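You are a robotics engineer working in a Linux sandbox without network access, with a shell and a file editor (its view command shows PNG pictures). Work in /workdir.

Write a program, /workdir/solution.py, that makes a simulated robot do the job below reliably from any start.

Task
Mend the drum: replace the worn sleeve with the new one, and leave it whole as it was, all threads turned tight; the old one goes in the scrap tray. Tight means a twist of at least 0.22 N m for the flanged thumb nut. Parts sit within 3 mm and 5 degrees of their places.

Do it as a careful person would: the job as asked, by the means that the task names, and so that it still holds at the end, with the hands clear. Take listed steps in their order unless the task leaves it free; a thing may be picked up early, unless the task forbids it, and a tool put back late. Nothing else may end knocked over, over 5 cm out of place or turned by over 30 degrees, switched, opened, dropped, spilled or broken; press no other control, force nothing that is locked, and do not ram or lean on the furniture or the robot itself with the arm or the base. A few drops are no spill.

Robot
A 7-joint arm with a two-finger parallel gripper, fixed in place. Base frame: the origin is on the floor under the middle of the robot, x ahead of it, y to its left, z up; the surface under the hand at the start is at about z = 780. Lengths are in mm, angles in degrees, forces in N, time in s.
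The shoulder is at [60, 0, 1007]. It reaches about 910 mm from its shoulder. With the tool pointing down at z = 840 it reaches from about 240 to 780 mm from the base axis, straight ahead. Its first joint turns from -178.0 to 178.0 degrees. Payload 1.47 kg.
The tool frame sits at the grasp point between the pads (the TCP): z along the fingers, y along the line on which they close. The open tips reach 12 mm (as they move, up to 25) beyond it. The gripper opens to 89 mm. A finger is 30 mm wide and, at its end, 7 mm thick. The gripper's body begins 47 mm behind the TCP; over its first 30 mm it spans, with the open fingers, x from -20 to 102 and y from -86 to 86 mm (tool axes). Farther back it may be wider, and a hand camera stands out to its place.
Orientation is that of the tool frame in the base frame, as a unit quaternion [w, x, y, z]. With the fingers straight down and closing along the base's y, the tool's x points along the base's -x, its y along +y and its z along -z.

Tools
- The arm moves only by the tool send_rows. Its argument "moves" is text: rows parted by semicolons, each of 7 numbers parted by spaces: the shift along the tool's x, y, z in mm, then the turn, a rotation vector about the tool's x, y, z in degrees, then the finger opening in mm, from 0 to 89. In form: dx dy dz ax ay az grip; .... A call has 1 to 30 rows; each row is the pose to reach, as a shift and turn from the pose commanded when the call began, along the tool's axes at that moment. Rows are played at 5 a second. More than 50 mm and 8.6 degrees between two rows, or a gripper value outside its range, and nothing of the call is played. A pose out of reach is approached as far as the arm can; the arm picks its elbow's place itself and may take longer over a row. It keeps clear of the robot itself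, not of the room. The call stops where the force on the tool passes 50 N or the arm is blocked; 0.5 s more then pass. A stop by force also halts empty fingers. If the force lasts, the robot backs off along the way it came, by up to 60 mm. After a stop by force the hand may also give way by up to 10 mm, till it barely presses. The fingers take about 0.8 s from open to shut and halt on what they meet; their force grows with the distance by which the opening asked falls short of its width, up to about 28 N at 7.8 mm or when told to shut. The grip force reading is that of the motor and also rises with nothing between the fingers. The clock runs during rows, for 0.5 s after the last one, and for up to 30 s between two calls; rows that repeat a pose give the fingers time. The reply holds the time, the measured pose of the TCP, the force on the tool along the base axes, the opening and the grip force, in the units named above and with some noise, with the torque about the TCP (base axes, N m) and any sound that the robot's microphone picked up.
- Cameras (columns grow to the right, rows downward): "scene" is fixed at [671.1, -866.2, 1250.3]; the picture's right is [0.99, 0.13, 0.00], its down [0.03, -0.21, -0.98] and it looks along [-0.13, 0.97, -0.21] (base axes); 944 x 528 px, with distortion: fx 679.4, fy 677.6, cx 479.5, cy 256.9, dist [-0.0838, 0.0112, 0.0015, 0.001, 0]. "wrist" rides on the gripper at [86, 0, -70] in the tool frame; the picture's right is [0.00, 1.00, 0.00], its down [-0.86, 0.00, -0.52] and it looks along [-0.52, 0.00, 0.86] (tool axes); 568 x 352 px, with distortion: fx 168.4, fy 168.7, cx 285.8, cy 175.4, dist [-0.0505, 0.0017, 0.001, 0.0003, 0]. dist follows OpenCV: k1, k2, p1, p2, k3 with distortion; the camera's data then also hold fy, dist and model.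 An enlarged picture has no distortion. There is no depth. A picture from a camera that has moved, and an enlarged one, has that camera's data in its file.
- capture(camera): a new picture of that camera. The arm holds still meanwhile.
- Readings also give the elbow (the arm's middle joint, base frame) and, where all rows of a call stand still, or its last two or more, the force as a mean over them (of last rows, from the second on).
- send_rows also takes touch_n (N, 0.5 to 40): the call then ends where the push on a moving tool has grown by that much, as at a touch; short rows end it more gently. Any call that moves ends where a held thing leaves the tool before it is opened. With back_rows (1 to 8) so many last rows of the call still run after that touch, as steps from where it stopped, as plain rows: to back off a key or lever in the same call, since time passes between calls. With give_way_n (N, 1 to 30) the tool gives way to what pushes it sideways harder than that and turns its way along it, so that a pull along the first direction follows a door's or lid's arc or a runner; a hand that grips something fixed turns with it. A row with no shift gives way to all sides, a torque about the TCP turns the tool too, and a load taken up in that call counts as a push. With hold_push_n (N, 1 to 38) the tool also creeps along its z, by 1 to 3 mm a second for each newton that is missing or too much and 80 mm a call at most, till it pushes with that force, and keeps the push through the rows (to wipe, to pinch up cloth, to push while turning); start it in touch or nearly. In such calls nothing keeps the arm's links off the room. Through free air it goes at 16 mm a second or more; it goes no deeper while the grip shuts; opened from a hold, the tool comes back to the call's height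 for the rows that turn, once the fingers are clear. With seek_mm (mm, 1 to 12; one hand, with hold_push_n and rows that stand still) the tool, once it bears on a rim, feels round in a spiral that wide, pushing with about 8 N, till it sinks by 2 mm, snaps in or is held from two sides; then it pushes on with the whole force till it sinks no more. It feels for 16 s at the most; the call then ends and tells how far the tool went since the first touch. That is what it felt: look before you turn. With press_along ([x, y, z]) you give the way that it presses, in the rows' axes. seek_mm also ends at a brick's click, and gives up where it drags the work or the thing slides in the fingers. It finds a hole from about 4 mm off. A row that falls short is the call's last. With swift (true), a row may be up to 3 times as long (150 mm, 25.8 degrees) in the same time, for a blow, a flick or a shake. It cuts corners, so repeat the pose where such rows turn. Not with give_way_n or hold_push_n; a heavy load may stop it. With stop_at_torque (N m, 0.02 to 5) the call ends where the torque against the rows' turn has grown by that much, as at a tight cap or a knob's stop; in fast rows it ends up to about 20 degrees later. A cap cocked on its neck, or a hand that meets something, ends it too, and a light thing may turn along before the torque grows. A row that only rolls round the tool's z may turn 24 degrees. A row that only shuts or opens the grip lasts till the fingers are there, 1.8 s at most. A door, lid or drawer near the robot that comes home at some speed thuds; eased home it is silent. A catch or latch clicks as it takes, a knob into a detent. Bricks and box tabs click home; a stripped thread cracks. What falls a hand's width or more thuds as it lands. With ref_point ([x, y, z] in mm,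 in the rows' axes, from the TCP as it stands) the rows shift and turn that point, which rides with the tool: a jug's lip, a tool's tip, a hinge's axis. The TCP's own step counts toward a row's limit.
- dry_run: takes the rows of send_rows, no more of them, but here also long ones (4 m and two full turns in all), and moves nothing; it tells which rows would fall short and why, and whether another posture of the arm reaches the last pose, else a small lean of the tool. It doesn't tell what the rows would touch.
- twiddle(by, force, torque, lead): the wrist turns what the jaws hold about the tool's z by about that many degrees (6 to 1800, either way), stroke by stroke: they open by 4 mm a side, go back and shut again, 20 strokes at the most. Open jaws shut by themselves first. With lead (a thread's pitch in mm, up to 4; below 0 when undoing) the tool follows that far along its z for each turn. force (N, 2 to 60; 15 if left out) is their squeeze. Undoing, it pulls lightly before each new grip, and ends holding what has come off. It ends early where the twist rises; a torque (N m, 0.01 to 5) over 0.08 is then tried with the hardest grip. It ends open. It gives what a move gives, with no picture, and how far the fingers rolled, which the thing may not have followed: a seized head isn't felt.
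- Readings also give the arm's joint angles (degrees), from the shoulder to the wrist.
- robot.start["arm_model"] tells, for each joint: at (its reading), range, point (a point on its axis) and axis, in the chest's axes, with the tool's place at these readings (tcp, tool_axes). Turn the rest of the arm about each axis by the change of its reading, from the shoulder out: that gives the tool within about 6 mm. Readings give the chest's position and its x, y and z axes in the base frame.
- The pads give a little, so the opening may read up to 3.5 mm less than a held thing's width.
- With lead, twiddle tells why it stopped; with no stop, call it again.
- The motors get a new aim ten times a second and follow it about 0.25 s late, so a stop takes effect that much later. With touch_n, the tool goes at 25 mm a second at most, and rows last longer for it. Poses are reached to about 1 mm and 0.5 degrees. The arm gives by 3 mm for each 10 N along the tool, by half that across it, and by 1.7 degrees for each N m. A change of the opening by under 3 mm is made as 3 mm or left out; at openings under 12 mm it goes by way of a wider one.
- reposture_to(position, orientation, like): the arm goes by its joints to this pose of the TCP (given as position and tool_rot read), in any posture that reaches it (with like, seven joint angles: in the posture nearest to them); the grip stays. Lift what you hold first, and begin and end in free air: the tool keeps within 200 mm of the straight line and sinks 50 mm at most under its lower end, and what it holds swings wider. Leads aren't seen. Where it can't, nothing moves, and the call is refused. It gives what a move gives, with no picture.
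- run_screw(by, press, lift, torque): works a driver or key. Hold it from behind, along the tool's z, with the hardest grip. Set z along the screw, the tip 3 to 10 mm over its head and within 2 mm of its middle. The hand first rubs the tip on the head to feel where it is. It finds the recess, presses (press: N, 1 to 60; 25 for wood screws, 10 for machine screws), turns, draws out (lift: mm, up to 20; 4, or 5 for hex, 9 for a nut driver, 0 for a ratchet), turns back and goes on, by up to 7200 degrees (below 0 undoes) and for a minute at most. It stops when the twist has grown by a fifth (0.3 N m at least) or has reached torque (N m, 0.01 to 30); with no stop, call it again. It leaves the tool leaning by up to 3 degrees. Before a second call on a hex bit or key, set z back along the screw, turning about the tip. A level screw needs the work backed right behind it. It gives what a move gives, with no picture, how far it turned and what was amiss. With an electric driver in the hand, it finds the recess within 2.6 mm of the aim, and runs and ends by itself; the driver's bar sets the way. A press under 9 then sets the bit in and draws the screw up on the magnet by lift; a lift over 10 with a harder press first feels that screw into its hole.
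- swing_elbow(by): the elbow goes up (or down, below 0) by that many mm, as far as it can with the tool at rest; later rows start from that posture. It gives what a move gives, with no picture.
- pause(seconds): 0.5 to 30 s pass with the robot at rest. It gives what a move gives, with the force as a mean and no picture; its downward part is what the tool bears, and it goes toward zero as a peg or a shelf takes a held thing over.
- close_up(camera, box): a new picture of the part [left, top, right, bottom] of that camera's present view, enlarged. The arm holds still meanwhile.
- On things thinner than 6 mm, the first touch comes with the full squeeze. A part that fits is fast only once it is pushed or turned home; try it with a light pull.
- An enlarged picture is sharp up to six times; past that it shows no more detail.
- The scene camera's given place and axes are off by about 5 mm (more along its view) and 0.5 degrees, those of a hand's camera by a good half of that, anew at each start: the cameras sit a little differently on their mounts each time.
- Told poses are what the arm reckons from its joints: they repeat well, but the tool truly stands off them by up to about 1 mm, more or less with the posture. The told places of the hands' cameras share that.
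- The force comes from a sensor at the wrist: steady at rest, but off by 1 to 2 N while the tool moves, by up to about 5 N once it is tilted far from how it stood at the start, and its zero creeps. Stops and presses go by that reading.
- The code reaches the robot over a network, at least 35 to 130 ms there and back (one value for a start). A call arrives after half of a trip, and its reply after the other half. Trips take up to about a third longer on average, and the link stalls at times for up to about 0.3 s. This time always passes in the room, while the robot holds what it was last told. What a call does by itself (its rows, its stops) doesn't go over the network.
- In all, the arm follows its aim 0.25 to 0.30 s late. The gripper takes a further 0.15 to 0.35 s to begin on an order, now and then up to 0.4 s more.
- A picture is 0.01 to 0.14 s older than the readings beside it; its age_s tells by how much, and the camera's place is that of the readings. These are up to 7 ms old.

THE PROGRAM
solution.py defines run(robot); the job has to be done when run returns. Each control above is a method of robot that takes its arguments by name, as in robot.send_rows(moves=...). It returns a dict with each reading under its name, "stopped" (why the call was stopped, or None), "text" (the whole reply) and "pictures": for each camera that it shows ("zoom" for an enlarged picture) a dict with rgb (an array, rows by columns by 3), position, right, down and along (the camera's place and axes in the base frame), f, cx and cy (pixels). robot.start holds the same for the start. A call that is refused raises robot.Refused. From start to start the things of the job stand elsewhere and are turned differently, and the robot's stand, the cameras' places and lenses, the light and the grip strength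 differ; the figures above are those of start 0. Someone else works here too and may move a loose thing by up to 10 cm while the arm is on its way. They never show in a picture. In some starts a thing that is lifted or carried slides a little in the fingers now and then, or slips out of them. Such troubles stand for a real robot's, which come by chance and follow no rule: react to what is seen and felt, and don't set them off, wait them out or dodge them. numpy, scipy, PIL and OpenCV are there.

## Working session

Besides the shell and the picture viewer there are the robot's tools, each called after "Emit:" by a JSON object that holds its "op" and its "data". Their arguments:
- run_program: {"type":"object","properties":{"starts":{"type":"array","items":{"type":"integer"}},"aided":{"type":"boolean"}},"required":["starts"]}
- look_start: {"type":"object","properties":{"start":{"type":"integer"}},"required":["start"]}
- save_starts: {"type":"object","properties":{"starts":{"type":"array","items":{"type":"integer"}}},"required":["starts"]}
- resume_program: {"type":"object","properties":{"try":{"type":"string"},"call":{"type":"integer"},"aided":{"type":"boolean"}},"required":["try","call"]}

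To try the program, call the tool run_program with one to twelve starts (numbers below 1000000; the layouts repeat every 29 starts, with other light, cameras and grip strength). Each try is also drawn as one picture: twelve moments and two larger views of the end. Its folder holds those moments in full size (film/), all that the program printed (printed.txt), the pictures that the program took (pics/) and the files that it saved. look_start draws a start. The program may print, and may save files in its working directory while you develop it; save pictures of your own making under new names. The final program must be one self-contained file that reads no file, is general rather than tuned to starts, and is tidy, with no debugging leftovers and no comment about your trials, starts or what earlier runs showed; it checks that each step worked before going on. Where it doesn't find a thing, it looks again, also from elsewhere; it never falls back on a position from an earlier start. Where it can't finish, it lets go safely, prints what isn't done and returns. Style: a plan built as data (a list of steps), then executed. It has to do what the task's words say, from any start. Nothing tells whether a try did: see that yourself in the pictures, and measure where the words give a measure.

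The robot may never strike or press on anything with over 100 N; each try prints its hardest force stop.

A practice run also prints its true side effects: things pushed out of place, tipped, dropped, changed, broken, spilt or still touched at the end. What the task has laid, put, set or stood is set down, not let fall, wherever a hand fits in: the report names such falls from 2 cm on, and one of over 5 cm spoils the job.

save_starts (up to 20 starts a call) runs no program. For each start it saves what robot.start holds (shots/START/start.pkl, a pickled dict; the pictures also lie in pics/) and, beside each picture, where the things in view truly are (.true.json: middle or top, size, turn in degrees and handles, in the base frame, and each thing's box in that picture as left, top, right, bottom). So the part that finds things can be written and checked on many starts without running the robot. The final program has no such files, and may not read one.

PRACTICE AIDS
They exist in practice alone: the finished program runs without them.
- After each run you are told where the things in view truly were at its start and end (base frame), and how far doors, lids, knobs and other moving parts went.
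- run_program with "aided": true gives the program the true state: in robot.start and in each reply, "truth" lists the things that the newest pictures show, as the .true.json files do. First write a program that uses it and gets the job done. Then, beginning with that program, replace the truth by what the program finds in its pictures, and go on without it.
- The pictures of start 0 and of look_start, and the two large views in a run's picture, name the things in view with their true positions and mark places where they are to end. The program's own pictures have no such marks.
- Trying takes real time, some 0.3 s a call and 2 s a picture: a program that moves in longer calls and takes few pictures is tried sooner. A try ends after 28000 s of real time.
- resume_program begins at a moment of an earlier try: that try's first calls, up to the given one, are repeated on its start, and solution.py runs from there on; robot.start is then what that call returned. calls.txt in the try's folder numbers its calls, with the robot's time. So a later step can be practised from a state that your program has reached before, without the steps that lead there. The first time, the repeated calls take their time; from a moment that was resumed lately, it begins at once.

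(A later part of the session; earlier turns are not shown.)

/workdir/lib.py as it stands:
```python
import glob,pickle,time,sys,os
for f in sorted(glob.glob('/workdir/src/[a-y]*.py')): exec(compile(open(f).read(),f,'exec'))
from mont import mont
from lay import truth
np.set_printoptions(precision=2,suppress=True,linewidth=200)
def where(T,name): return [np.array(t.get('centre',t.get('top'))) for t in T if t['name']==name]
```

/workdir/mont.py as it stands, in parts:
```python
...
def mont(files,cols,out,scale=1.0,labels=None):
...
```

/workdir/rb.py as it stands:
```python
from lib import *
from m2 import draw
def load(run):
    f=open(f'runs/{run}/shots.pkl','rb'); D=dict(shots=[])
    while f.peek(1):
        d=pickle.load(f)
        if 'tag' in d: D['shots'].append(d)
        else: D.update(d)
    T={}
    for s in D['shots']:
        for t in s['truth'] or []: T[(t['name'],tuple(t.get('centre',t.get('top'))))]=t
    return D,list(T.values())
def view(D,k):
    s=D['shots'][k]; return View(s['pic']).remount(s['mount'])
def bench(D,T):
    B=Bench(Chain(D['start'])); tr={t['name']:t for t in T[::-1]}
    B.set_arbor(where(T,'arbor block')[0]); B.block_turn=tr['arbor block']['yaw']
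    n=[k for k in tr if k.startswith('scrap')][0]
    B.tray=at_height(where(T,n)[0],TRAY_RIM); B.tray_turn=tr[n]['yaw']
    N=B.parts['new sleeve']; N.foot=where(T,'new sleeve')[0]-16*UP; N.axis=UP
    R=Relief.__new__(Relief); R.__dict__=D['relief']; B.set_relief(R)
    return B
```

Emit:
{"op": "run_program", "data": {"starts": [13,14,15,16,17,24,25,26,27,28], "aided": true}}

```text
start 13: the program ran to its end; ended at 396 s after 226 calls; force stops 0; side effects: dr worn was dropped, not set down; dr medium was dropped, not set down; dr nut was dropped, not set down; dr coarse was dropped, not set down; dr fine was dropped, not set down; picture: runs/021_start13/film.png
truly, at the start (base frame, mm): arbor block middle [402.0, -456.0, 867.0], turned -159.0 degrees; new sleeve middle [364.0, -568.0, 796.0], turned -142.0 degrees; spacer ring middle [402.0, -456.0, 848.0], turned -159.0 degrees; blue sleeve middle [402.0, -456.0, 870.0], turned -159.0 degrees; spacer ring middle [402.0, -456.0, 892.0], turned -159.0 degrees; yellow sleeve middle [402.0, -456.0, 914.0], turned -159.0 degrees; flanged thumb nut middle [402.0, -456.0, 940.0], turned -159.0 degrees; worn sleeve middle [402.0, -456.0, 826.0], turned -159.0 degrees; scrap top [567.0, -283.0, 784.0], turned -156.0 degrees; wooden holder middle [354.0, -297.0, 859.0], turned -135.0 degrees; scrap tray middle [567.0, -283.0, 797.0], turned -156.0 degrees
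truly, at the end (base frame, mm): 
new* d84 z-10 t90; nut* d108 z0 t0; yel d37 z-10 t90; upp d29 z0 t0; blu d128 z0 t180; low gone; wor gone

start 14: the program ran to its end; ended at 383 s after 227 calls; force stops 0; side effects: dr worn was dropped, not set down; dr fine was dropped, not set down; dr medium was dropped, not set down; dr nut was dropped, not set down; picture: runs/021_start14/film.png
truly, at the start (base frame, mm): arbor block middle [648.0, 146.0, 867.0], turned -98.0 degrees; new sleeve middle [681.0, 23.0, 796.0], turned -69.0 degrees; spacer ring middle [648.0, 146.0, 848.0], turned -98.0 degrees; blue sleeve middle [648.0, 146.0, 870.0], turned -98.0 degrees; spacer ring middle [648.0, 146.0, 892.0], turned -98.0 degrees; yellow sleeve middle [648.0, 146.0, 914.0], turned -98.0 degrees; flanged thumb nut middle [648.0, 146.0, 940.0], turned -98.0 degrees; worn sleeve middle [648.0, 146.0, 826.0], turned -98.0 degrees; scrap top [669.0, 323.0, 784.0], turned -84.0 degrees; wooden holder middle [489.0, -316.0, 859.0], turned 7.0 degrees; wooden holder middle [396.0, -402.0, 859.0], turned -86.0 degrees; wooden holder middle [595.0, -300.0, 859.0], turned 12.0 degrees; wooden holder middle [506.0, -418.0, 859.0], turned -84.0 degrees; wooden holder middle [412.0, -505.0, 859.0], turned 3.0 degrees; wooden holder middle [613.0, -402.0, 859.0], turned -80.0 degrees; wooden holder middle [522.0, -512.0, 859.0], turned -85.0 degrees
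truly, at the end (base frame, mm): 
new d6 z0 t0; nut* d225 z0 t0; yel d30 z17 t90; upp gone; blu gone; low gone; wor gone
1 ['92 the new sleeve slipped out of the fingers']

start 15: the program ran to its end; ended at 390 s after 223 calls; force stops 0; side effects: dr medium on the floor; dr fine is still touched; dr worn was dropped, not set down; dr coarse was dropped, not set down; dr fine was dropped, not set down; dr medium was dropped, not set down; picture: runs/021_start15/film.png
truly, at the start (base frame, mm): arbor block middle [495.0, 111.0, 867.0], turned -87.0 degrees; new sleeve middle [497.0, -38.0, 796.0], turned -89.0 degrees; spacer ring middle [495.0, 111.0, 848.0], turned -87.0 degrees; blue sleeve middle [495.0, 111.0, 870.0], turned -87.0 degrees; spacer ring middle [495.0, 111.0, 892.0], turned -87.0 degrees; yellow sleeve middle [495.0, 111.0, 914.0], turned -87.0 degrees; flanged thumb nut middle [495.0, 111.0, 940.0], turned -87.0 degrees; worn sleeve middle [495.0, 111.0, 826.0], turned -87.0 degrees; scrap top [506.0, 431.0, 784.0], turned -92.0 degrees; wooden holder middle [360.0, 140.0, 859.0], turned -90.0 degrees
truly, at the end (base frame, mm): arbor block middle [495.0, 111.0, 867.0], turned -87.0 degrees; new sleeve middle [519.0, -84.0, 804.0], turned 143.0 degrees; spacer ring middle [591.0, 313.0, 786.0], turned -34.0 degrees; spacer ring middle [422.0, 24.0, 786.0], turned -123.0 degrees; flanged thumb nut middle [439.0, 191.0, 790.0], turned 154.0 degrees; worn sleeve middle [463.0, 270.0, 804.0], turned -98.0 degrees; scrap top [506.0, 431.0, 784.0], turned -92.0 degrees; wooden holder middle [360.0, 140.0, 859.0], turned -90.0 degrees; scrap tray middle [506.0, 431.0, 797.0], turned -92.0 degrees; leaflet middle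 [709.0, 196.0, 913.0], turned -90.0 degrees
new d47 z-10 t90; nut* d82 z0 t0; yel d365 z-47 t95; upp d11 z0 t0; blu* d2095 z-780 t90; low* d175 z0 t0; wor d59 z-7 t90

start 16: the program ran to its end; ended at 424 s after 243 calls; force stops 0; side effects: dr worn on the floor; dr worn was dropped, not set down; dr nut was dropped, not set down; dr coarse was dropped, not set down; dr fine was dropped, not set down; dr medium was dropped, not set down; picture: runs/021_start16/film.png
truly, at the start (base frame, mm): arbor block middle [307.0, -612.0, 867.0], turned -129.0 degrees; new sleeve middle [138.0, -794.0, 796.0], turned -126.0 degrees; spacer ring middle [307.0, -612.0, 848.0], turned -129.0 degrees; blue sleeve middle [307.0, -612.0, 870.0], turned -129.0 degrees; spacer ring middle [307.0, -612.0, 892.0], turned -129.0 degrees; yellow sleeve middle [307.0, -612.0, 914.0], turned -129.0 degrees; flanged thumb nut middle [307.0, -612.0, 940.0], turned -129.0 degrees; worn sleeve middle [307.0, -612.0, 826.0], turned -129.0 degrees; scrap top [412.0, -479.0, 784.0], turned -109.0 degrees; wooden holder middle [141.0, -580.0, 859.0], turned -135.0 degrees
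truly, at the end (base frame, mm): arbor block middle [307.0, -612.0, 867.0], turned -129.0 degrees; new sleeve middle [306.0, -487.0, 796.0], turned -170.0 degrees; spacer ring middle [344.0, -359.0, 786.0], turned 34.0 degrees; blue sleeve middle [429.0, -336.0, 804.0], turned 138.0 degrees; spacer ring middle [207.0, -487.0, 786.0], turned -85.0 degrees; yellow sleeve middle [255.0, -509.0, 804.0], turned 133.0 degrees; flanged thumb nut middle [290.0, -418.0, 798.0], turned -143.0 degrees; worn sleeve middle [638.0, 527.0, 16.0], turned 7.0 degrees; scrap top [413.0, -477.0, 784.0], turned -107.0 degrees
new* d53 z0 t180; nut* d101 z-11 t106; yel* d82 z-7 t90; upp d21 z0 t0; blu* d144 z-10 t90; low d87 z0 t180; wor* d1122 z-780 t0
1 ['14 the arm was stopped on its way: out of reach, approached as far as the']

start 17: the program ran to its end; ended at 419 s after 220 calls; force stops 0; side effects: dr worn was dropped, not set down; dr nut was dropped, not set down; dr coarse was dropped, not set down; dr fine was dropped, not set down; dr medium was dropped, not set down; picture: runs/021_start17/film.png
truly, at the start (base frame, mm): arbor block middle [664.0, 191.0, 867.0], turned -63.0 degrees; new sleeve middle [770.0, 179.0, 796.0], turned -69.0 degrees; spacer ring middle [664.0, 191.0, 848.0], turned -63.0 degrees; blue sleeve middle [664.0, 191.0, 870.0], turned -63.0 degrees; spacer ring middle [664.0, 191.0, 892.0], turned -63.0 degrees; yellow sleeve middle [664.0, 191.0, 914.0], turned -63.0 degrees; flanged thumb nut middle [664.0, 191.0, 940.0], turned -63.0 degrees; worn sleeve middle [664.0, 191.0, 826.0], turned -63.0 degrees; scrap top [449.0, 429.0, 784.0], turned -24.0 degrees; wooden holder middle [509.0, 142.0, 859.0], turned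 -45.0 degrees
truly, at the end (base frame, mm): 
new d175 z0 t180; nut d41 z0 t0; yel gone; upp gone; blu gone; low gone; wor gone

start 24: the program ran to its end; ended at 407 s after 219 calls; force stops 0; side effects: dr fine on the floor; dr worn was dropped, not set down; dr fine was dropped, not set down; dr nut was dropped, not set down; dr coarse was dropped, not set down; dr medium was dropped, not set down; picture: runs/021_start24/film.png
truly, at the start (base frame, mm): arbor block middle [566.0, 130.0, 867.0], turned -111.0 degrees; new sleeve middle [578.0, 9.0, 796.0], turned -81.0 degrees; spacer ring middle [566.0, 130.0, 848.0], turned -111.0 degrees; blue sleeve middle [566.0, 130.0, 870.0], turned -111.0 degrees; spacer ring middle [566.0, 130.0, 892.0], turned -111.0 degrees; yellow sleeve middle [566.0, 130.0, 914.0], turned -111.0 degrees; flanged thumb nut middle [566.0, 130.0, 940.0], turned -111.0 degrees; worn sleeve middle [566.0, 130.0, 826.0], turned -111.0 degrees; wooden holder middle [389.0, -266.0, 859.0], turned 7.0 degrees; wooden holder middle [495.0, -250.0, 859.0], turned 12.0 degrees; wooden holder middle [406.0, -368.0, 859.0], turned -84.0 degrees; wooden holder middle [513.0, -352.0, 859.0], turned -80.0 degrees; wooden holder middle [605.0, -263.0, 859.0], turned 5.0 degrees; wooden holder middle [296.0, -352.0, 859.0], turned -86.0 degrees; wooden holder middle [422.0, -462.0, 859.0], turned -85.0 degrees; wooden holder middle [312.0, -455.0, 859.0], turned 3.0 degrees
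truly, at the end (base frame, mm): 
new d71 z0 t180; nut* d260 z0 t180; yel* d699 z-780 t0; upp gone; blu gone; low gone; wor gone

start 25: the program ran to its end; ended at 406 s after 231 calls; force stops 0; side effects: dr worn was dropped, not set down; dr medium was dropped, not set down; dr fine was dropped, not set down; dr coarse was dropped, not set down; dr nut was dropped, not set down; picture: runs/021_start25/film.png
truly, at the start (base frame, mm): arbor block middle [605.0, 188.0, 867.0], turned -119.0 degrees; new sleeve middle [624.0, 31.0, 796.0], turned -82.0 degrees; spacer ring middle [605.0, 188.0, 848.0], turned -119.0 degrees; blue sleeve middle [605.0, 188.0, 870.0], turned -119.0 degrees; spacer ring middle [605.0, 188.0, 892.0], turned -119.0 degrees; yellow sleeve middle [605.0, 188.0, 914.0], turned -119.0 degrees; flanged thumb nut middle [605.0, 188.0, 940.0], turned -119.0 degrees; worn sleeve middle [605.0, 188.0, 826.0], turned -119.0 degrees; scrap top [549.0, 370.0, 784.0], turned -82.0 degrees; wooden holder middle [460.0, 190.0, 859.0], turned -90.0 degrees
truly, at the end (base frame, mm): arbor block middle [605.0, 188.0, 867.0], turned -119.0 degrees; new sleeve middle [307.0, 141.0, 796.0], turned -176.0 degrees; spacer ring middle [657.0, -6.0, 786.0], turned -166.0 degrees; blue sleeve middle [573.0, 98.0, 803.0], turned -168.0 degrees; spacer ring middle [607.0, 96.0, 786.0], turned 22.0 degrees; yellow sleeve middle [358.0, 105.0, 804.0], turned 16.0 degrees; flanged thumb nut middle [679.0, 131.0, 790.0], turned 38.0 degrees; worn sleeve middle [522.0, 72.0, 796.0], turned 159.0 degrees; scrap top [549.0, 370.0, 784.0], turned -82.0 degrees; wooden holder middle [460.0, 191.0, 859.0], turned -91.0 degrees;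 scrap tray middle [549.0, 370.0, 797.0], turned -82.0 degrees; leaflet middle [822.0, 238.0, 913.0], turned -91.0 degrees; wooden holder middle [545.0, -250.0, 859.0], turned 12.0 degrees; wooden holder middle [439.0, -266.0, 859.0], turned 7.0 degrees; wooden holder middle [655.0, -263.0, 859.0], turned 5.0 degrees
new d299 z0 t0; nut* d84 z0 t0; yel* d249 z0 t90; upp d60 z0 t180; blu d63 z-3 t18; low* d157 z0 t0; wor* d98 z0 t180

start 26: the program ran to its end; ended at 405 s after 232 calls; force stops 0; side effects: dr worn was dropped, not set down; dr coarse was dropped, not set down; dr nut was dropped, not set down; dr fine was dropped, not set down; dr medium was dropped, not set down; picture: runs/021_start26/film.png
truly, at the start (base frame, mm): arbor block middle [670.0, 215.0, 867.0], turned -79.0 degrees; new sleeve middle [700.0, 130.0, 796.0], turned -75.0 degrees; spacer ring middle [670.0, 215.0, 848.0], turned -79.0 degrees; blue sleeve middle [670.0, 215.0, 870.0], turned -79.0 degrees; spacer ring middle [670.0, 215.0, 892.0], turned -79.0 degrees; yellow sleeve middle [670.0, 215.0, 914.0], turned -79.0 degrees; flanged thumb nut middle [670.0, 215.0, 940.0], turned -79.0 degrees; worn sleeve middle [670.0, 215.0, 826.0], turned -79.0 degrees; wooden holder middle [489.0, -166.0, 859.0], turned 7.0 degrees; wooden holder middle [396.0, -252.0, 859.0], turned -86.0 degrees; wooden holder middle [506.0, -268.0, 859.0], turned -84.0 degrees; wooden holder middle [595.0, -150.0, 859.0], turned 12.0 degrees; wooden holder middle [412.0, -355.0, 859.0], turned 3.0 degrees; wooden holder middle [613.0, -252.0, 859.0], turned -80.0 degrees; wooden holder middle [522.0, -362.0, 859.0], turned -85.0 degrees
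truly, at the end (base frame, mm): arbor block middle [670.0, 215.0, 867.0], turned -79.0 degrees; spacer ring middle [577.0, 156.0, 786.0], turned -64.0 degrees; blue sleeve middle [396.0, 147.0, 804.0], turned -152.0 degrees; yellow sleeve middle [414.0, 213.0, 804.0], turned -132.0 degrees; flanged thumb nut middle [683.0, 122.0, 798.0], turned 164.0 degrees; worn sleeve middle [520.0, 233.0, 796.0], turned -1.0 degrees; scrap top [595.0, 493.0, 784.0], turned -59.0 degrees; wooden holder middle [510.0, 297.0, 859.0], turned -88.0 degrees; wooden holder middle [595.0, -150.0, 859.0], turned 12.0 degrees; wooden holder middle [489.0, -166.0, 859.0], turned 7.0 degrees; scrap tray middle [595.0, 493.0, 797.0], turned -59.0 degrees; leaflet middle [864.0, 373.0, 913.0], turned -91.0 degrees; wooden holder middle [705.0, -163.0, 859.0], turned 5.0 degrees
new* d204 z-7 t90; nut d7 z-11 t106; yel d228 z-7 t90; upp* d172 z-6 t90; blu* d256 z-10 t90; low d90 z0 t0; wor* d113 z0 t0

start 27: the program ran to its end; ended at 402 s after 220 calls; force stops 0; side effects: dr worn was dropped, not set down; dr fine was dropped, not set down; dr coarse was dropped, not set down; dr medium was dropped, not set down; dr nut was dropped, not set down; picture: runs/021_start27/film.png
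truly, at the start (base frame, mm): arbor block middle [252.0, 624.0, 867.0], turned -94.0 degrees; new sleeve middle [394.0, 505.0, 796.0], turned -33.0 degrees; spacer ring middle [252.0, 624.0, 848.0], turned -94.0 degrees; blue sleeve middle [252.0, 624.0, 870.0], turned -94.0 degrees; spacer ring middle [252.0, 624.0, 892.0], turned -94.0 degrees; yellow sleeve middle [252.0, 624.0, 914.0], turned -94.0 degrees; flanged thumb nut middle [252.0, 624.0, 940.0], turned -94.0 degrees; worn sleeve middle [252.0, 624.0, 826.0], turned -94.0 degrees; scrap top [100.0, 740.0, 784.0], turned -69.0 degrees; wooden holder middle [191.0, 460.0, 859.0], turned -45.0 degrees
truly, at the end (base frame, mm): 
new d116 z-10 t90; nut* d144 z0 t180; yel gone; upp gone; blu gone; low gone; wor gone

start 28: the program ran to its end; ended at 435 s after 255 calls; force stops 0; side effects: dr worn is still touched; dr worn was dropped, not set down; dr medium was dropped, not set down; dr fine was dropped, not set down; dr coarse was dropped, not set down; dr nut was dropped, not set down; picture: runs/021_start28/film.png
truly, at the start (base frame, mm): arbor block middle [524.0, 378.0, 867.0], turned -40.0 degrees; new sleeve middle [641.0, 312.0, 796.0], turned -37.0 degrees; spacer ring middle [524.0, 378.0, 848.0], turned -40.0 degrees; blue sleeve middle [524.0, 378.0, 870.0], turned -40.0 degrees; spacer ring middle [524.0, 378.0, 892.0], turned -40.0 degrees; yellow sleeve middle [524.0, 378.0, 914.0], turned -40.0 degrees; flanged thumb nut middle [524.0, 378.0, 940.0], turned -40.0 degrees; worn sleeve middle [524.0, 378.0, 826.0], turned -40.0 degrees; scrap top [265.0, 536.0, 784.0], turned -47.0 degrees; wooden holder middle [368.0, 283.0, 859.0], turned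 -45.0 degrees
truly, at the end (base frame, mm): arbor block middle [524.0, 378.0, 867.0], turned -40.0 degrees; new sleeve middle [570.0, 105.0, 804.0], turned -78.0 degrees; spacer ring middle [453.0, 237.0, 786.0], turned -56.0 degrees; blue sleeve middle [425.0, 75.0, 804.0], turned 70.0 degrees; spacer ring middle [516.0, 267.0, 786.0], turned -35.0 degrees; yellow sleeve middle [662.0, 336.0, 804.0], turned -89.0 degrees; flanged thumb nut middle [414.0, 430.0, 790.0], turned -72.0 degrees; worn sleeve middle [118.0, 154.0, 764.0], turned -134.0 degrees; scrap top [265.0, 536.0, 784.0], turned -47.0 degrees; wooden holder middle [369.0, 282.0, 859.0], turned -46.0 degrees; scrap tray middle [265.0, 536.0, 797.0], turned -47.0 degrees
new d159 z0 t90; nut d36 z0 t180; yel d108 z-7 t90; upp d26 z0 t0; blu* d237 z0 t90; low d25 z0 t0; wor* d388 z-47 t90
1 ['86 the fingers did not get the new sleeve']
```

```bash
cd /workdir && cat > p3.py <<'E'
from rb import *
ims=[];L=[]
for run in ('021_start14','021_start17','021_start27'):
  D,T=load(run); S=D['shots']
  print(run,[len(s['truth']) for s in S[22:]])
  ks=[k for k,s in enumerate(S) if s['tag'].startswith('drop') and 'look' not in s['tag']][2:6]
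  ims+=[S[k]['pic']['rgb'][...,::-1] for k in ks]; L+=[S[k]['tag'] for k in ks]
mont(ims,4,'v/a.png',0.65,L)
E
python3 p3.py; tail -qn1 runs/021*/log.txt; grep -h -B3 -A1 SHORT runs/021*/log.txt | cut -c1-220
```

```text
021_start14 [16, 16, 16, 16, 15, 14, 13, 12, 12, 11, 11, 13, 15, 15, 15, 12, 13, 0, 0, 0, 0, 0, 0, 0, 0, 0, 0, 0]
021_start17 [16, 16, 16, 16, 16, 16, 15, 12, 12, 12, 12, 15, 0, 0, 0, 0, 0, 0, 0, 0, 0, 0, 0, 0, 0, 0]
021_start27 [13, 16, 15, 15, 16, 16, 15, 12, 12, 12, 12, 15, 0, 0, 0, 0, 0, 0, 0, 0, 0, 0, 0, 0, 0, 0]
 395.6 #226 mount [-1.5 1.0 1.6 -0.3 -0.0 0.1] cpu 29.00 MB 215
 383.1 #227 mount [0.6 -1.3 5.7 0.1 0.2 0.2] cpu 27.92 MB 217
 389.8 #223 mount [-0.25 0.53 0.69 -0.03 0.38 0.30] cpu 31.13 MB 216
 423.6 #242 mount [0.4 2.0 -4.4 -0.2 -0.2 0.0] cpu 26.12 MB 217
 418.7 #220 mount [-0.2 1.0 -4.3 0.0 0.2 0.1] cpu 29.01 MB 213
 406.9 #219 mount [-1.0 2.1 -0.6 -0.1 0.2 0.1] cpu 27.78 MB 212
 406.1 #231 mount [-0.7 8.0 3.0 0.2 0.2 -0.0] cpu 30.21 MB 215
 404.9 #232 mount [1.6 2.4 -5.0 -0.1 -0.2 -0.0] cpu 29.66 MB 216
 401.9 #219 mount [-1.6 -0.8 0.4 0.0 -0.2 -0.1] cpu 28.09 MB 213
 434.6 #255 mount [-1.2 1.4 -2.3 0.0 -0.1 -0.4] cpu 31.14 MB 217
   0.0 #1  >view_from -51.77 583.52 110 0
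   5.2 #2   . send 21 [91.3 -479.7 1206.6] F [-0.10 -0.10 0.20] T0.00 w88.8 j3=4 
  10.1 #3   . send 21 [233.2 -487.6 1175.5] F [-0.20 0.00 -0.10] T0.00 w88.8 j3=20 
  14.4 #4   . send 18 [365.1 -512.6 1147.2] F [0.40 -0.30 -0.70] T0.00 w88.8 j3=25 SHORT row 17 (row 17: the arm is stretched
  14.4 #4   TROUBLE the arm was stopped on its way: out of reach, approached as far as the arm can
--
  14.4 #5   PIC 1 scene arbor block [307.0, -612.0, 867.0] tilt0 hand[-114.5 6.2 280.4]
  14.4 #5  <spot_drum [299.9 -640.0 780.0]
  14.4 #5  >view_from -51.77 583.52 110 0
  15.6 #6   . send 2 [365.2 -512.7 1146.9] F [0.10 -0.10 -0.20] T0.00 w88.8 j3=24 SHORT row 1 (row 1: the arm is stretched
  15.6 #7   PIC 2 wrist arbor block [307.0, -612.0, 867.0] tilt0 hand[-114.5 5.1 280.1]
--
 397.2 #228 <fetch worn sleeve
 397.2 #228 >hover G([537.8 -531.4 780.0]H40.1/28.6/-0.2 h72 room45 c-16) x
 400.4 #229  . send 10 [539.8 -525.4 1002.7] F [-0.7 0.2 -1.1] T0.09 w48.0 j3=12 
 401.9 #230 . send 8 [538.9 -524.2 1010.9] F [-0.6 0.3 -1.2] T0.03 w48.0 j3=18 SHORT row 4 (row 4: the arm is stretched
 403.8 #231 . send 6 [409.7 -572.2 1011.1] F [-0.70 0.20 0.00] T0.04 w65.3 j3=23  thud, thud
--
 235.2 #137 <fetch yellow sleeve
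 235.2 #137 >hover G([793.9 95.4 780.0]H39.7/27.9/0.1 h-113 room50 c-32) x
 238.4 #138  . send 10 [790.7 88.8 1004.0] F [-2.4 -0.5 0.2] T-0.20 w46.7 j3=-10 
 239.8 #139 . send 8 [789.2 89.2 1008.9] F [-1.6 -0.2 0.7] T-0.09 w46.7 j3=-3 SHORT row 3 (row 3: the arm is stretched
 241.8 #140 . send 6 [693.3 162.9 1008.7] F [-1.8 -0.5 0.7] T-0.10 w65.2 j3=0  thud
--
 274.0 #154  . send 21 [686.2 167.4 1005.8] F [-0.30 -0.50 -0.40] T-0.01 w40.0 j3=11 
 278.8 #155  . send 21 [687.7 105.9 1011.3] F [-1.7 -0.7 0.6] T-0.12 w40.0 j3=6 
 280.7 #156  . send 6 [791.1 89.2 1003.5] F [-2.1 -0.5 0.5] T-0.18 w40.0 j3=4 
 281.9 #157 . send 8 [789.8 89.5 1007.2] F [-1.6 -0.4 0.4] T-0.10 w40.0 j3=2 SHORT row 3 (row 3: the arm is stretched
 284.0 #158 . send 6 [669.8 189.9 1007.2] F [-1.5 -0.5 0.6] T-0.08 w54.8 j3=1  thud
--
 316.8 #174 <fetch blue sleeve
 316.8 #174 >hover G([818.9 20.4 780.0]H40.2/28.1/-0.6 h122 room46 c-28) x
 320.0 #175  . send 10 [815.8 24.7 1004.9] F [0.2 0.4 -1.4] T-0.03 w48.1 j3=10 
 321.6 #176 . send 8 [813.7 26.4 1005.5] F [0.0 0.4 -1.5] T-0.02 w48.1 j3=5 SHORT row 2 (row 2: the arm is stretched
 322.9 #177 . send 2 [764.6 81.1 1006.3] F [0.00 0.30 -0.70] T-0.02 w65.2 j3=7  thud
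--
 359.4 #193  . send 21 [687.8 167.3 1006.0] F [0.10 -0.50 -0.20] T-0.01 w40.0 j3=3 
 364.2 #194  . send 21 [688.6 106.0 1011.0] F [-2.0 -0.6 0.7] T-0.14 w40.0 j3=-2 
 366.2 #195  . send 6 [792.3 90.2 1003.3] F [-2.3 -0.7 0.8] T-0.17 w40.0 j3=-2 
 367.9 #196 . send 8 [790.7 89.2 1007.3] F [-1.6 -0.5 0.3] T-0.08 w40.0 j3=-5 SHORT row 3 (row 3: the arm is stretched
 369.3 #197 . send 3 [744.9 128.2 1007.9] F [-1.6 -0.5 0.9] T-0.09 w54.8 j3=-9  thud
--
 406.5 #213 <fetch worn sleeve
 406.5 #213 >hover G([818.9 20.4 780.0]H39.8/28.2/-0.3 h122 room47 c-28) x
 409.8 #214  . send 10 [816.8 25.9 1004.6] F [-0.2 0.7 -1.1] T0.00 w48.1 j3=2 
 410.8 #215 . send 8 [814.5 26.6 1005.1] F [-0.2 0.2 -1.4] T0.02 w48.1 j3=3 SHORT row 2 (row 2: the arm is stretched
 412.4 #216 . send 4 [727.5 123.3 1004.3] F [-0.2 0.2 -1.4] T0.01 w65.2 j3=4  thud
--
 200.5 #115 <fetch nut
 200.5 #115 >hover G([595.2 260.5 780.0]H-0.0/21.0/-0.0 h146 room48 c-34) x
 203.1 #116  . send 7 [595.3 259.9 1004.7] F [-0.20 -0.10 -0.50] T-0.02 w31.6 j3=31 
 205.0 #117 . send 6 [594.5 260.6 1020.2] F [0.00 0.00 -0.60] T-0.05 w31.6 j3=34 SHORT row 5 (row 5: the arm is stretched
 206.6 #118 . send 5 [568.3 143.5 1019.9] F [-0.10 0.30 0.50] T-0.02 w48.8 j3=36  thud
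--
 311.2 #178 >hover G([550.4 144.7 780.0]H40.1/28.4/0.2 h-104 room69 c-34) x
 314.0 #179  . send 7 [548.5 137.2 1002.7] F [0.70 -0.10 -0.70] T0.06 w48.1 j3=5 
 316.4 #180 . send 8 [548.4 137.5 1022.7] F [0.6 -0.4 -1.1] T-0.04 w48.1 j3=14 
 318.0 #181 . send 4 [648.1 196.4 1022.9] F [0.80 -0.30 0.00] T-0.05 w65.2 j3=7 SHORT row 4 (row 4: the arm is stretched thud
 321.0 #182 . send 9 [648.1 196.4 1023.0] F [0.69 -0.48 -0.48] T-0.04 w88.7 j3=7 
--
 198.4 #112 >hover G([81.9 579.2 780.0]H0.2/21.0/-0.1 h-172 room48 c-31) x
 202.0 #113  . send 10 [81.6 578.8 1005.1] F [-0.3 -0.3 -1.7] T0.01 w31.2 j3=31 
 203.3 #114 . send 3 [81.4 579.5 1025.9] F [-0.4 -0.4 -2.2] T-0.01 w31.2 j3=31 
 205.0 #115 . send 5 [215.1 614.2 1025.3] F [-0.80 -0.20 -0.40] T0.01 w48.8 j3=25 SHORT row 5 (row 5: the arm is stretched thud
 208.1 #116 . send 9 [215.0 614.0 1025.2] F [-0.82 -0.51 -0.54] T-0.01 w88.8 j3=25 
```

View /workdir/v/a.png

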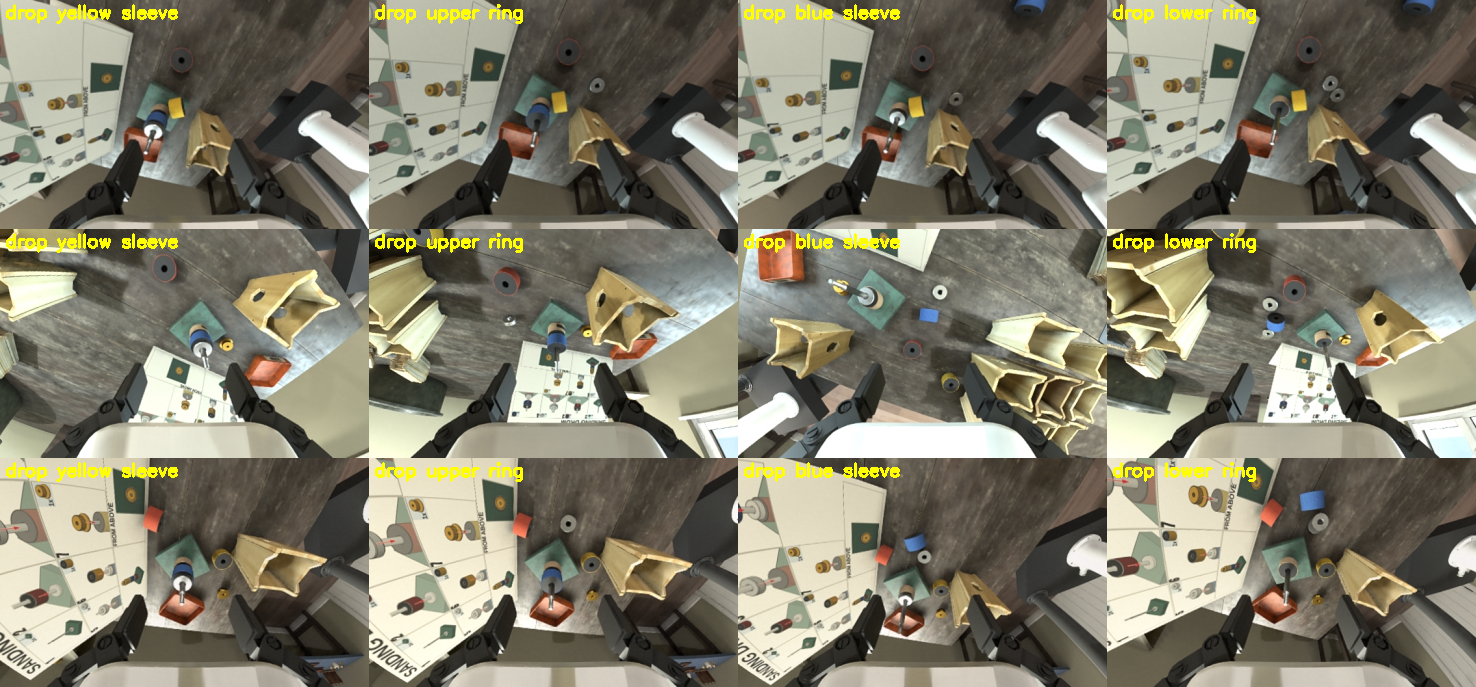

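```bash
cd /workdir && wc -l src/*.py && cat build.sh && cat src/a_head.py src/b_view.py
```

```text
   78 src/a_head.py
   76 src/b_view.py
  198 src/c_arm.py
  100 src/d_map.py
  134 src/e_parts.py
  202 src/f_bench.py
  531 src/g_job.py
   70 src/z_dev.py
 1389 total
#!/bin/bash
cd /workdir
python3 - "$1" <<'P'
import glob,sys
s='\n\n'.join(open(f).read().rstrip('\n')+'\n' for f in sorted(glob.glob('src/[a-y]*.py')))
if sys.argv[1]!='final': s+=open('src/z_dev.py').read()
if sys.argv[1] not in ('final','dev'): s+=open(sys.argv[1]).read()
open('solution.py','w').write(s)
P
python3 -c "import solution" && wc -l solution.py; python3 -m pyflakes solution.py 2>/dev/null | head
"""Replaces the worn sleeve of a sanding drum. Lengths are in mm, angles in degrees."""
import functools
import itertools
from dataclasses import dataclass

import cv2
import numpy as np
from scipy import ndimage, optimize
from scipy.spatial.transform import Rotation

TABLE = 780.0
BLOCK_SIDE, BLOCK_TOP = 120.0, TABLE + 24
TRAY_SIDE, TRAY_FLOOR, TRAY_RIM = 130.0, TABLE + 4, TABLE + 35
SEAT, ARBOR_TIP = TABLE + 30, TABLE + 173
SHOULDER = TABLE + 144  # Where the arbor narrows to its thread.
PITCH, THREAD = 1.25, 7.4  # The nut rises by THREAD until it is free.
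HOVER = ARBOR_TIP + 43
TIGHT = 0.22  # N m
CAMERA, WRIST = np.array([86.0, 0.0, -70.0]), np.array([-76.0, 0.0, -247.0])
GRIP = np.array([0.0, 0.0, 10.0])  # The point between the pads that lies on a held part's axis.
UP = np.array([0.0, 0.0, 1.0])
FLAT = np.array([1.0, 1.0, 0.0])

# Hue and its spread for the colours of the job.
HUES = {'yellow': (49, 13), 'blue': (217, 20), 'red': (9, 11), 'orange': (16, 11),
        'brass': (42, 13), 'green': (168, 42)}


def turn(vector):
    """Rotation matrix of a rotation vector."""
    return Rotation.from_rotvec(vector, degrees=True).as_matrix()


def turn_vector(matrix):
    return Rotation.from_matrix(matrix).as_rotvec(degrees=True)


def lean(heading, tilt=0.0):
    """Tool orientation with the camera's side toward heading and the hand leaning that way."""
    angles = np.stack(np.broadcast_arrays(heading, tilt), -1)
    return Rotation.from_euler('ZY', angles, degrees=True).as_matrix() * [1, -1, -1]


def toward(heading):
    angle = np.radians(heading)
    return np.stack([np.cos(angle), np.sin(angle), 0 * angle], -1)


def bearing(vector):
    return np.degrees(np.arctan2(vector[..., 1], vector[..., 0]))


def wrap(angle):
    return (angle + 180) % 360 - 180


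def at_height(point, z):
    return point * FLAT + z * UP


def length(vector):
    return np.linalg.norm(vector, axis=-1)


def grid(middle, reach, step, z):
    """Points of a level square round middle; y grows with the rows and x with the columns."""
    ticks = np.arange(-int(reach / step), int(reach / step) + 1) * step
    x, y = np.meshgrid(middle[0] + ticks, middle[1] + ticks)
    return np.stack([x, y, np.full(x.shape, float(z))], -1)


def best_of(candidates, scores):
    index = np.unravel_index(np.argmax(scores), scores.shape)
    return candidates[index], scores[index]


class Trouble(Exception):
    """A step did not work out; it may be tried again."""
class View:
    """An undistorted picture together with the place and axes of its camera."""

    def __init__(self, picture):
        self.rgb = np.ascontiguousarray(picture['rgb'])
        self.lens = np.array([[picture['f'], 0, picture['cx']],
                              [0, picture.get('fy', picture['f']), picture['cy']], [0, 0, 1.0]])
        if 'dist' in picture:
            self.rgb = cv2.undistort(self.rgb, self.lens, np.array(picture['dist'], float))
        self.told_place = np.array(picture['position'], float)
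        self.told_axes = Rotation.from_matrix(
            np.array([picture['right'], picture['down'], picture['along']]).T).as_matrix()
        self.place, self.axes = self.told_place, self.told_axes

    def remount(self, mount):
        """Correct the camera's pose by a shift and a turn along its own axes."""
        self.place = self.told_place + self.told_axes @ mount[:3]
        self.axes = self.told_axes @ turn(mount[3:])
        return self

    def project(self, points):
        seen = (points - self.place) @ self.axes @ self.lens.T
        return np.where(seen[..., 2:] > 1, seen[..., :2] / np.maximum(seen[..., 2:], 1), -99.0)

    def sample(self, image, points):
        """Values of a picture-sized image where the points appear, 0 outside of it."""
        pixels = self.project(points)
        return ndimage.map_coordinates(image, [pixels[..., 1], pixels[..., 0]], np.float32, order=1)

    @functools.lru_cache(maxsize=4)
    def tint(self, colour):
        """How strongly each pixel has the colour, from 0 to 1."""
        hsv = cv2.cvtColor(cv2.GaussianBlur(self.rgb.astype(np.float32), (0, 0), 0.7), cv2.COLOR_RGB2HSV)
        hue, spread = HUES[colour]
        strength = hsv[..., 1] * hsv[..., 2] / (hsv[..., 2] + 10)
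        return strength * np.exp(-0.5 * (wrap(hsv[..., 0] - hue) / spread) ** 4)

    @functools.lru_cache(maxsize=2)
    def gradient(self):
        """The colour gradient as complex numbers at twice its angle, and its energy."""
        shade = np.sqrt(self.rgb.astype(np.float32) + 10)
        dx, dy = (ndimage.gaussian_filter(shade, (1, 1, 0), order) for order in ((0, 1, 0), (1, 0, 0)))
        return ((dx + 1j * dy) ** 2).sum(-1), (dx ** 2 + dy ** 2).sum(-1)

    @functools.lru_cache(maxsize=2)
    def crests(self):
        """The gradient along the very crests of the edges, of about unit size."""
        field = ndimage.gaussian_filter(self.gradient()[0], 0.7)
        size, angle = np.abs(field), np.angle(field) / 2
        pixels, across = np.indices(size.shape), np.array([np.sin(angle), np.cos(angle)])
        beside = [ndimage.map_coordinates(size, pixels + way * across, order=1) for way in (-1.5, 1.5)]
        return field / (size + 4 * np.percentile(size, 25) + 0.004) * (size > np.maximum(*beside))

    @functools.lru_cache(maxsize=8)
    def edges(self, blur, sharp):
        """The gradient, evened out so that faint edges count nearly as much as strong ones."""
        if sharp:
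            return ndimage.gaussian_filter(self.crests(), blur) * blur / 0.6
        field, energy = (ndimage.gaussian_filter(image, blur) for image in self.gradient())
        return field / (energy + 2 * np.percentile(energy, 25) + 0.004)

    def wall_tint(self, colour, feet, radius, height):
        """Mean tint on the near wall of upright cylinders, less the tint just beside them."""
        facing = bearing(self.place - feet)
        image = self.tint(colour)
        on = [self.sample(image, feet + radius * toward(facing + angle) + share * height * UP)
              for angle in (-45, 0, 45) for share in (0.2, 0.5, 0.8)]
        beside = [self.sample(image, feet + 1.4 * radius * toward(facing + angle) + height / 2 * UP)
                  for angle in (-90, 90)]
        return np.maximum(np.mean(on, 0) - np.mean(beside, 0), 0)


def drum_score(views, feet):
    """How well a yellow sleeve above a blue one shows at each of the places."""
    return np.mean([np.sqrt(view.wall_tint('yellow', at_height(feet, 898), 25, 32)
                            * view.wall_tint('blue', at_height(feet, 854), 25, 32)) for view in views], 0)
```

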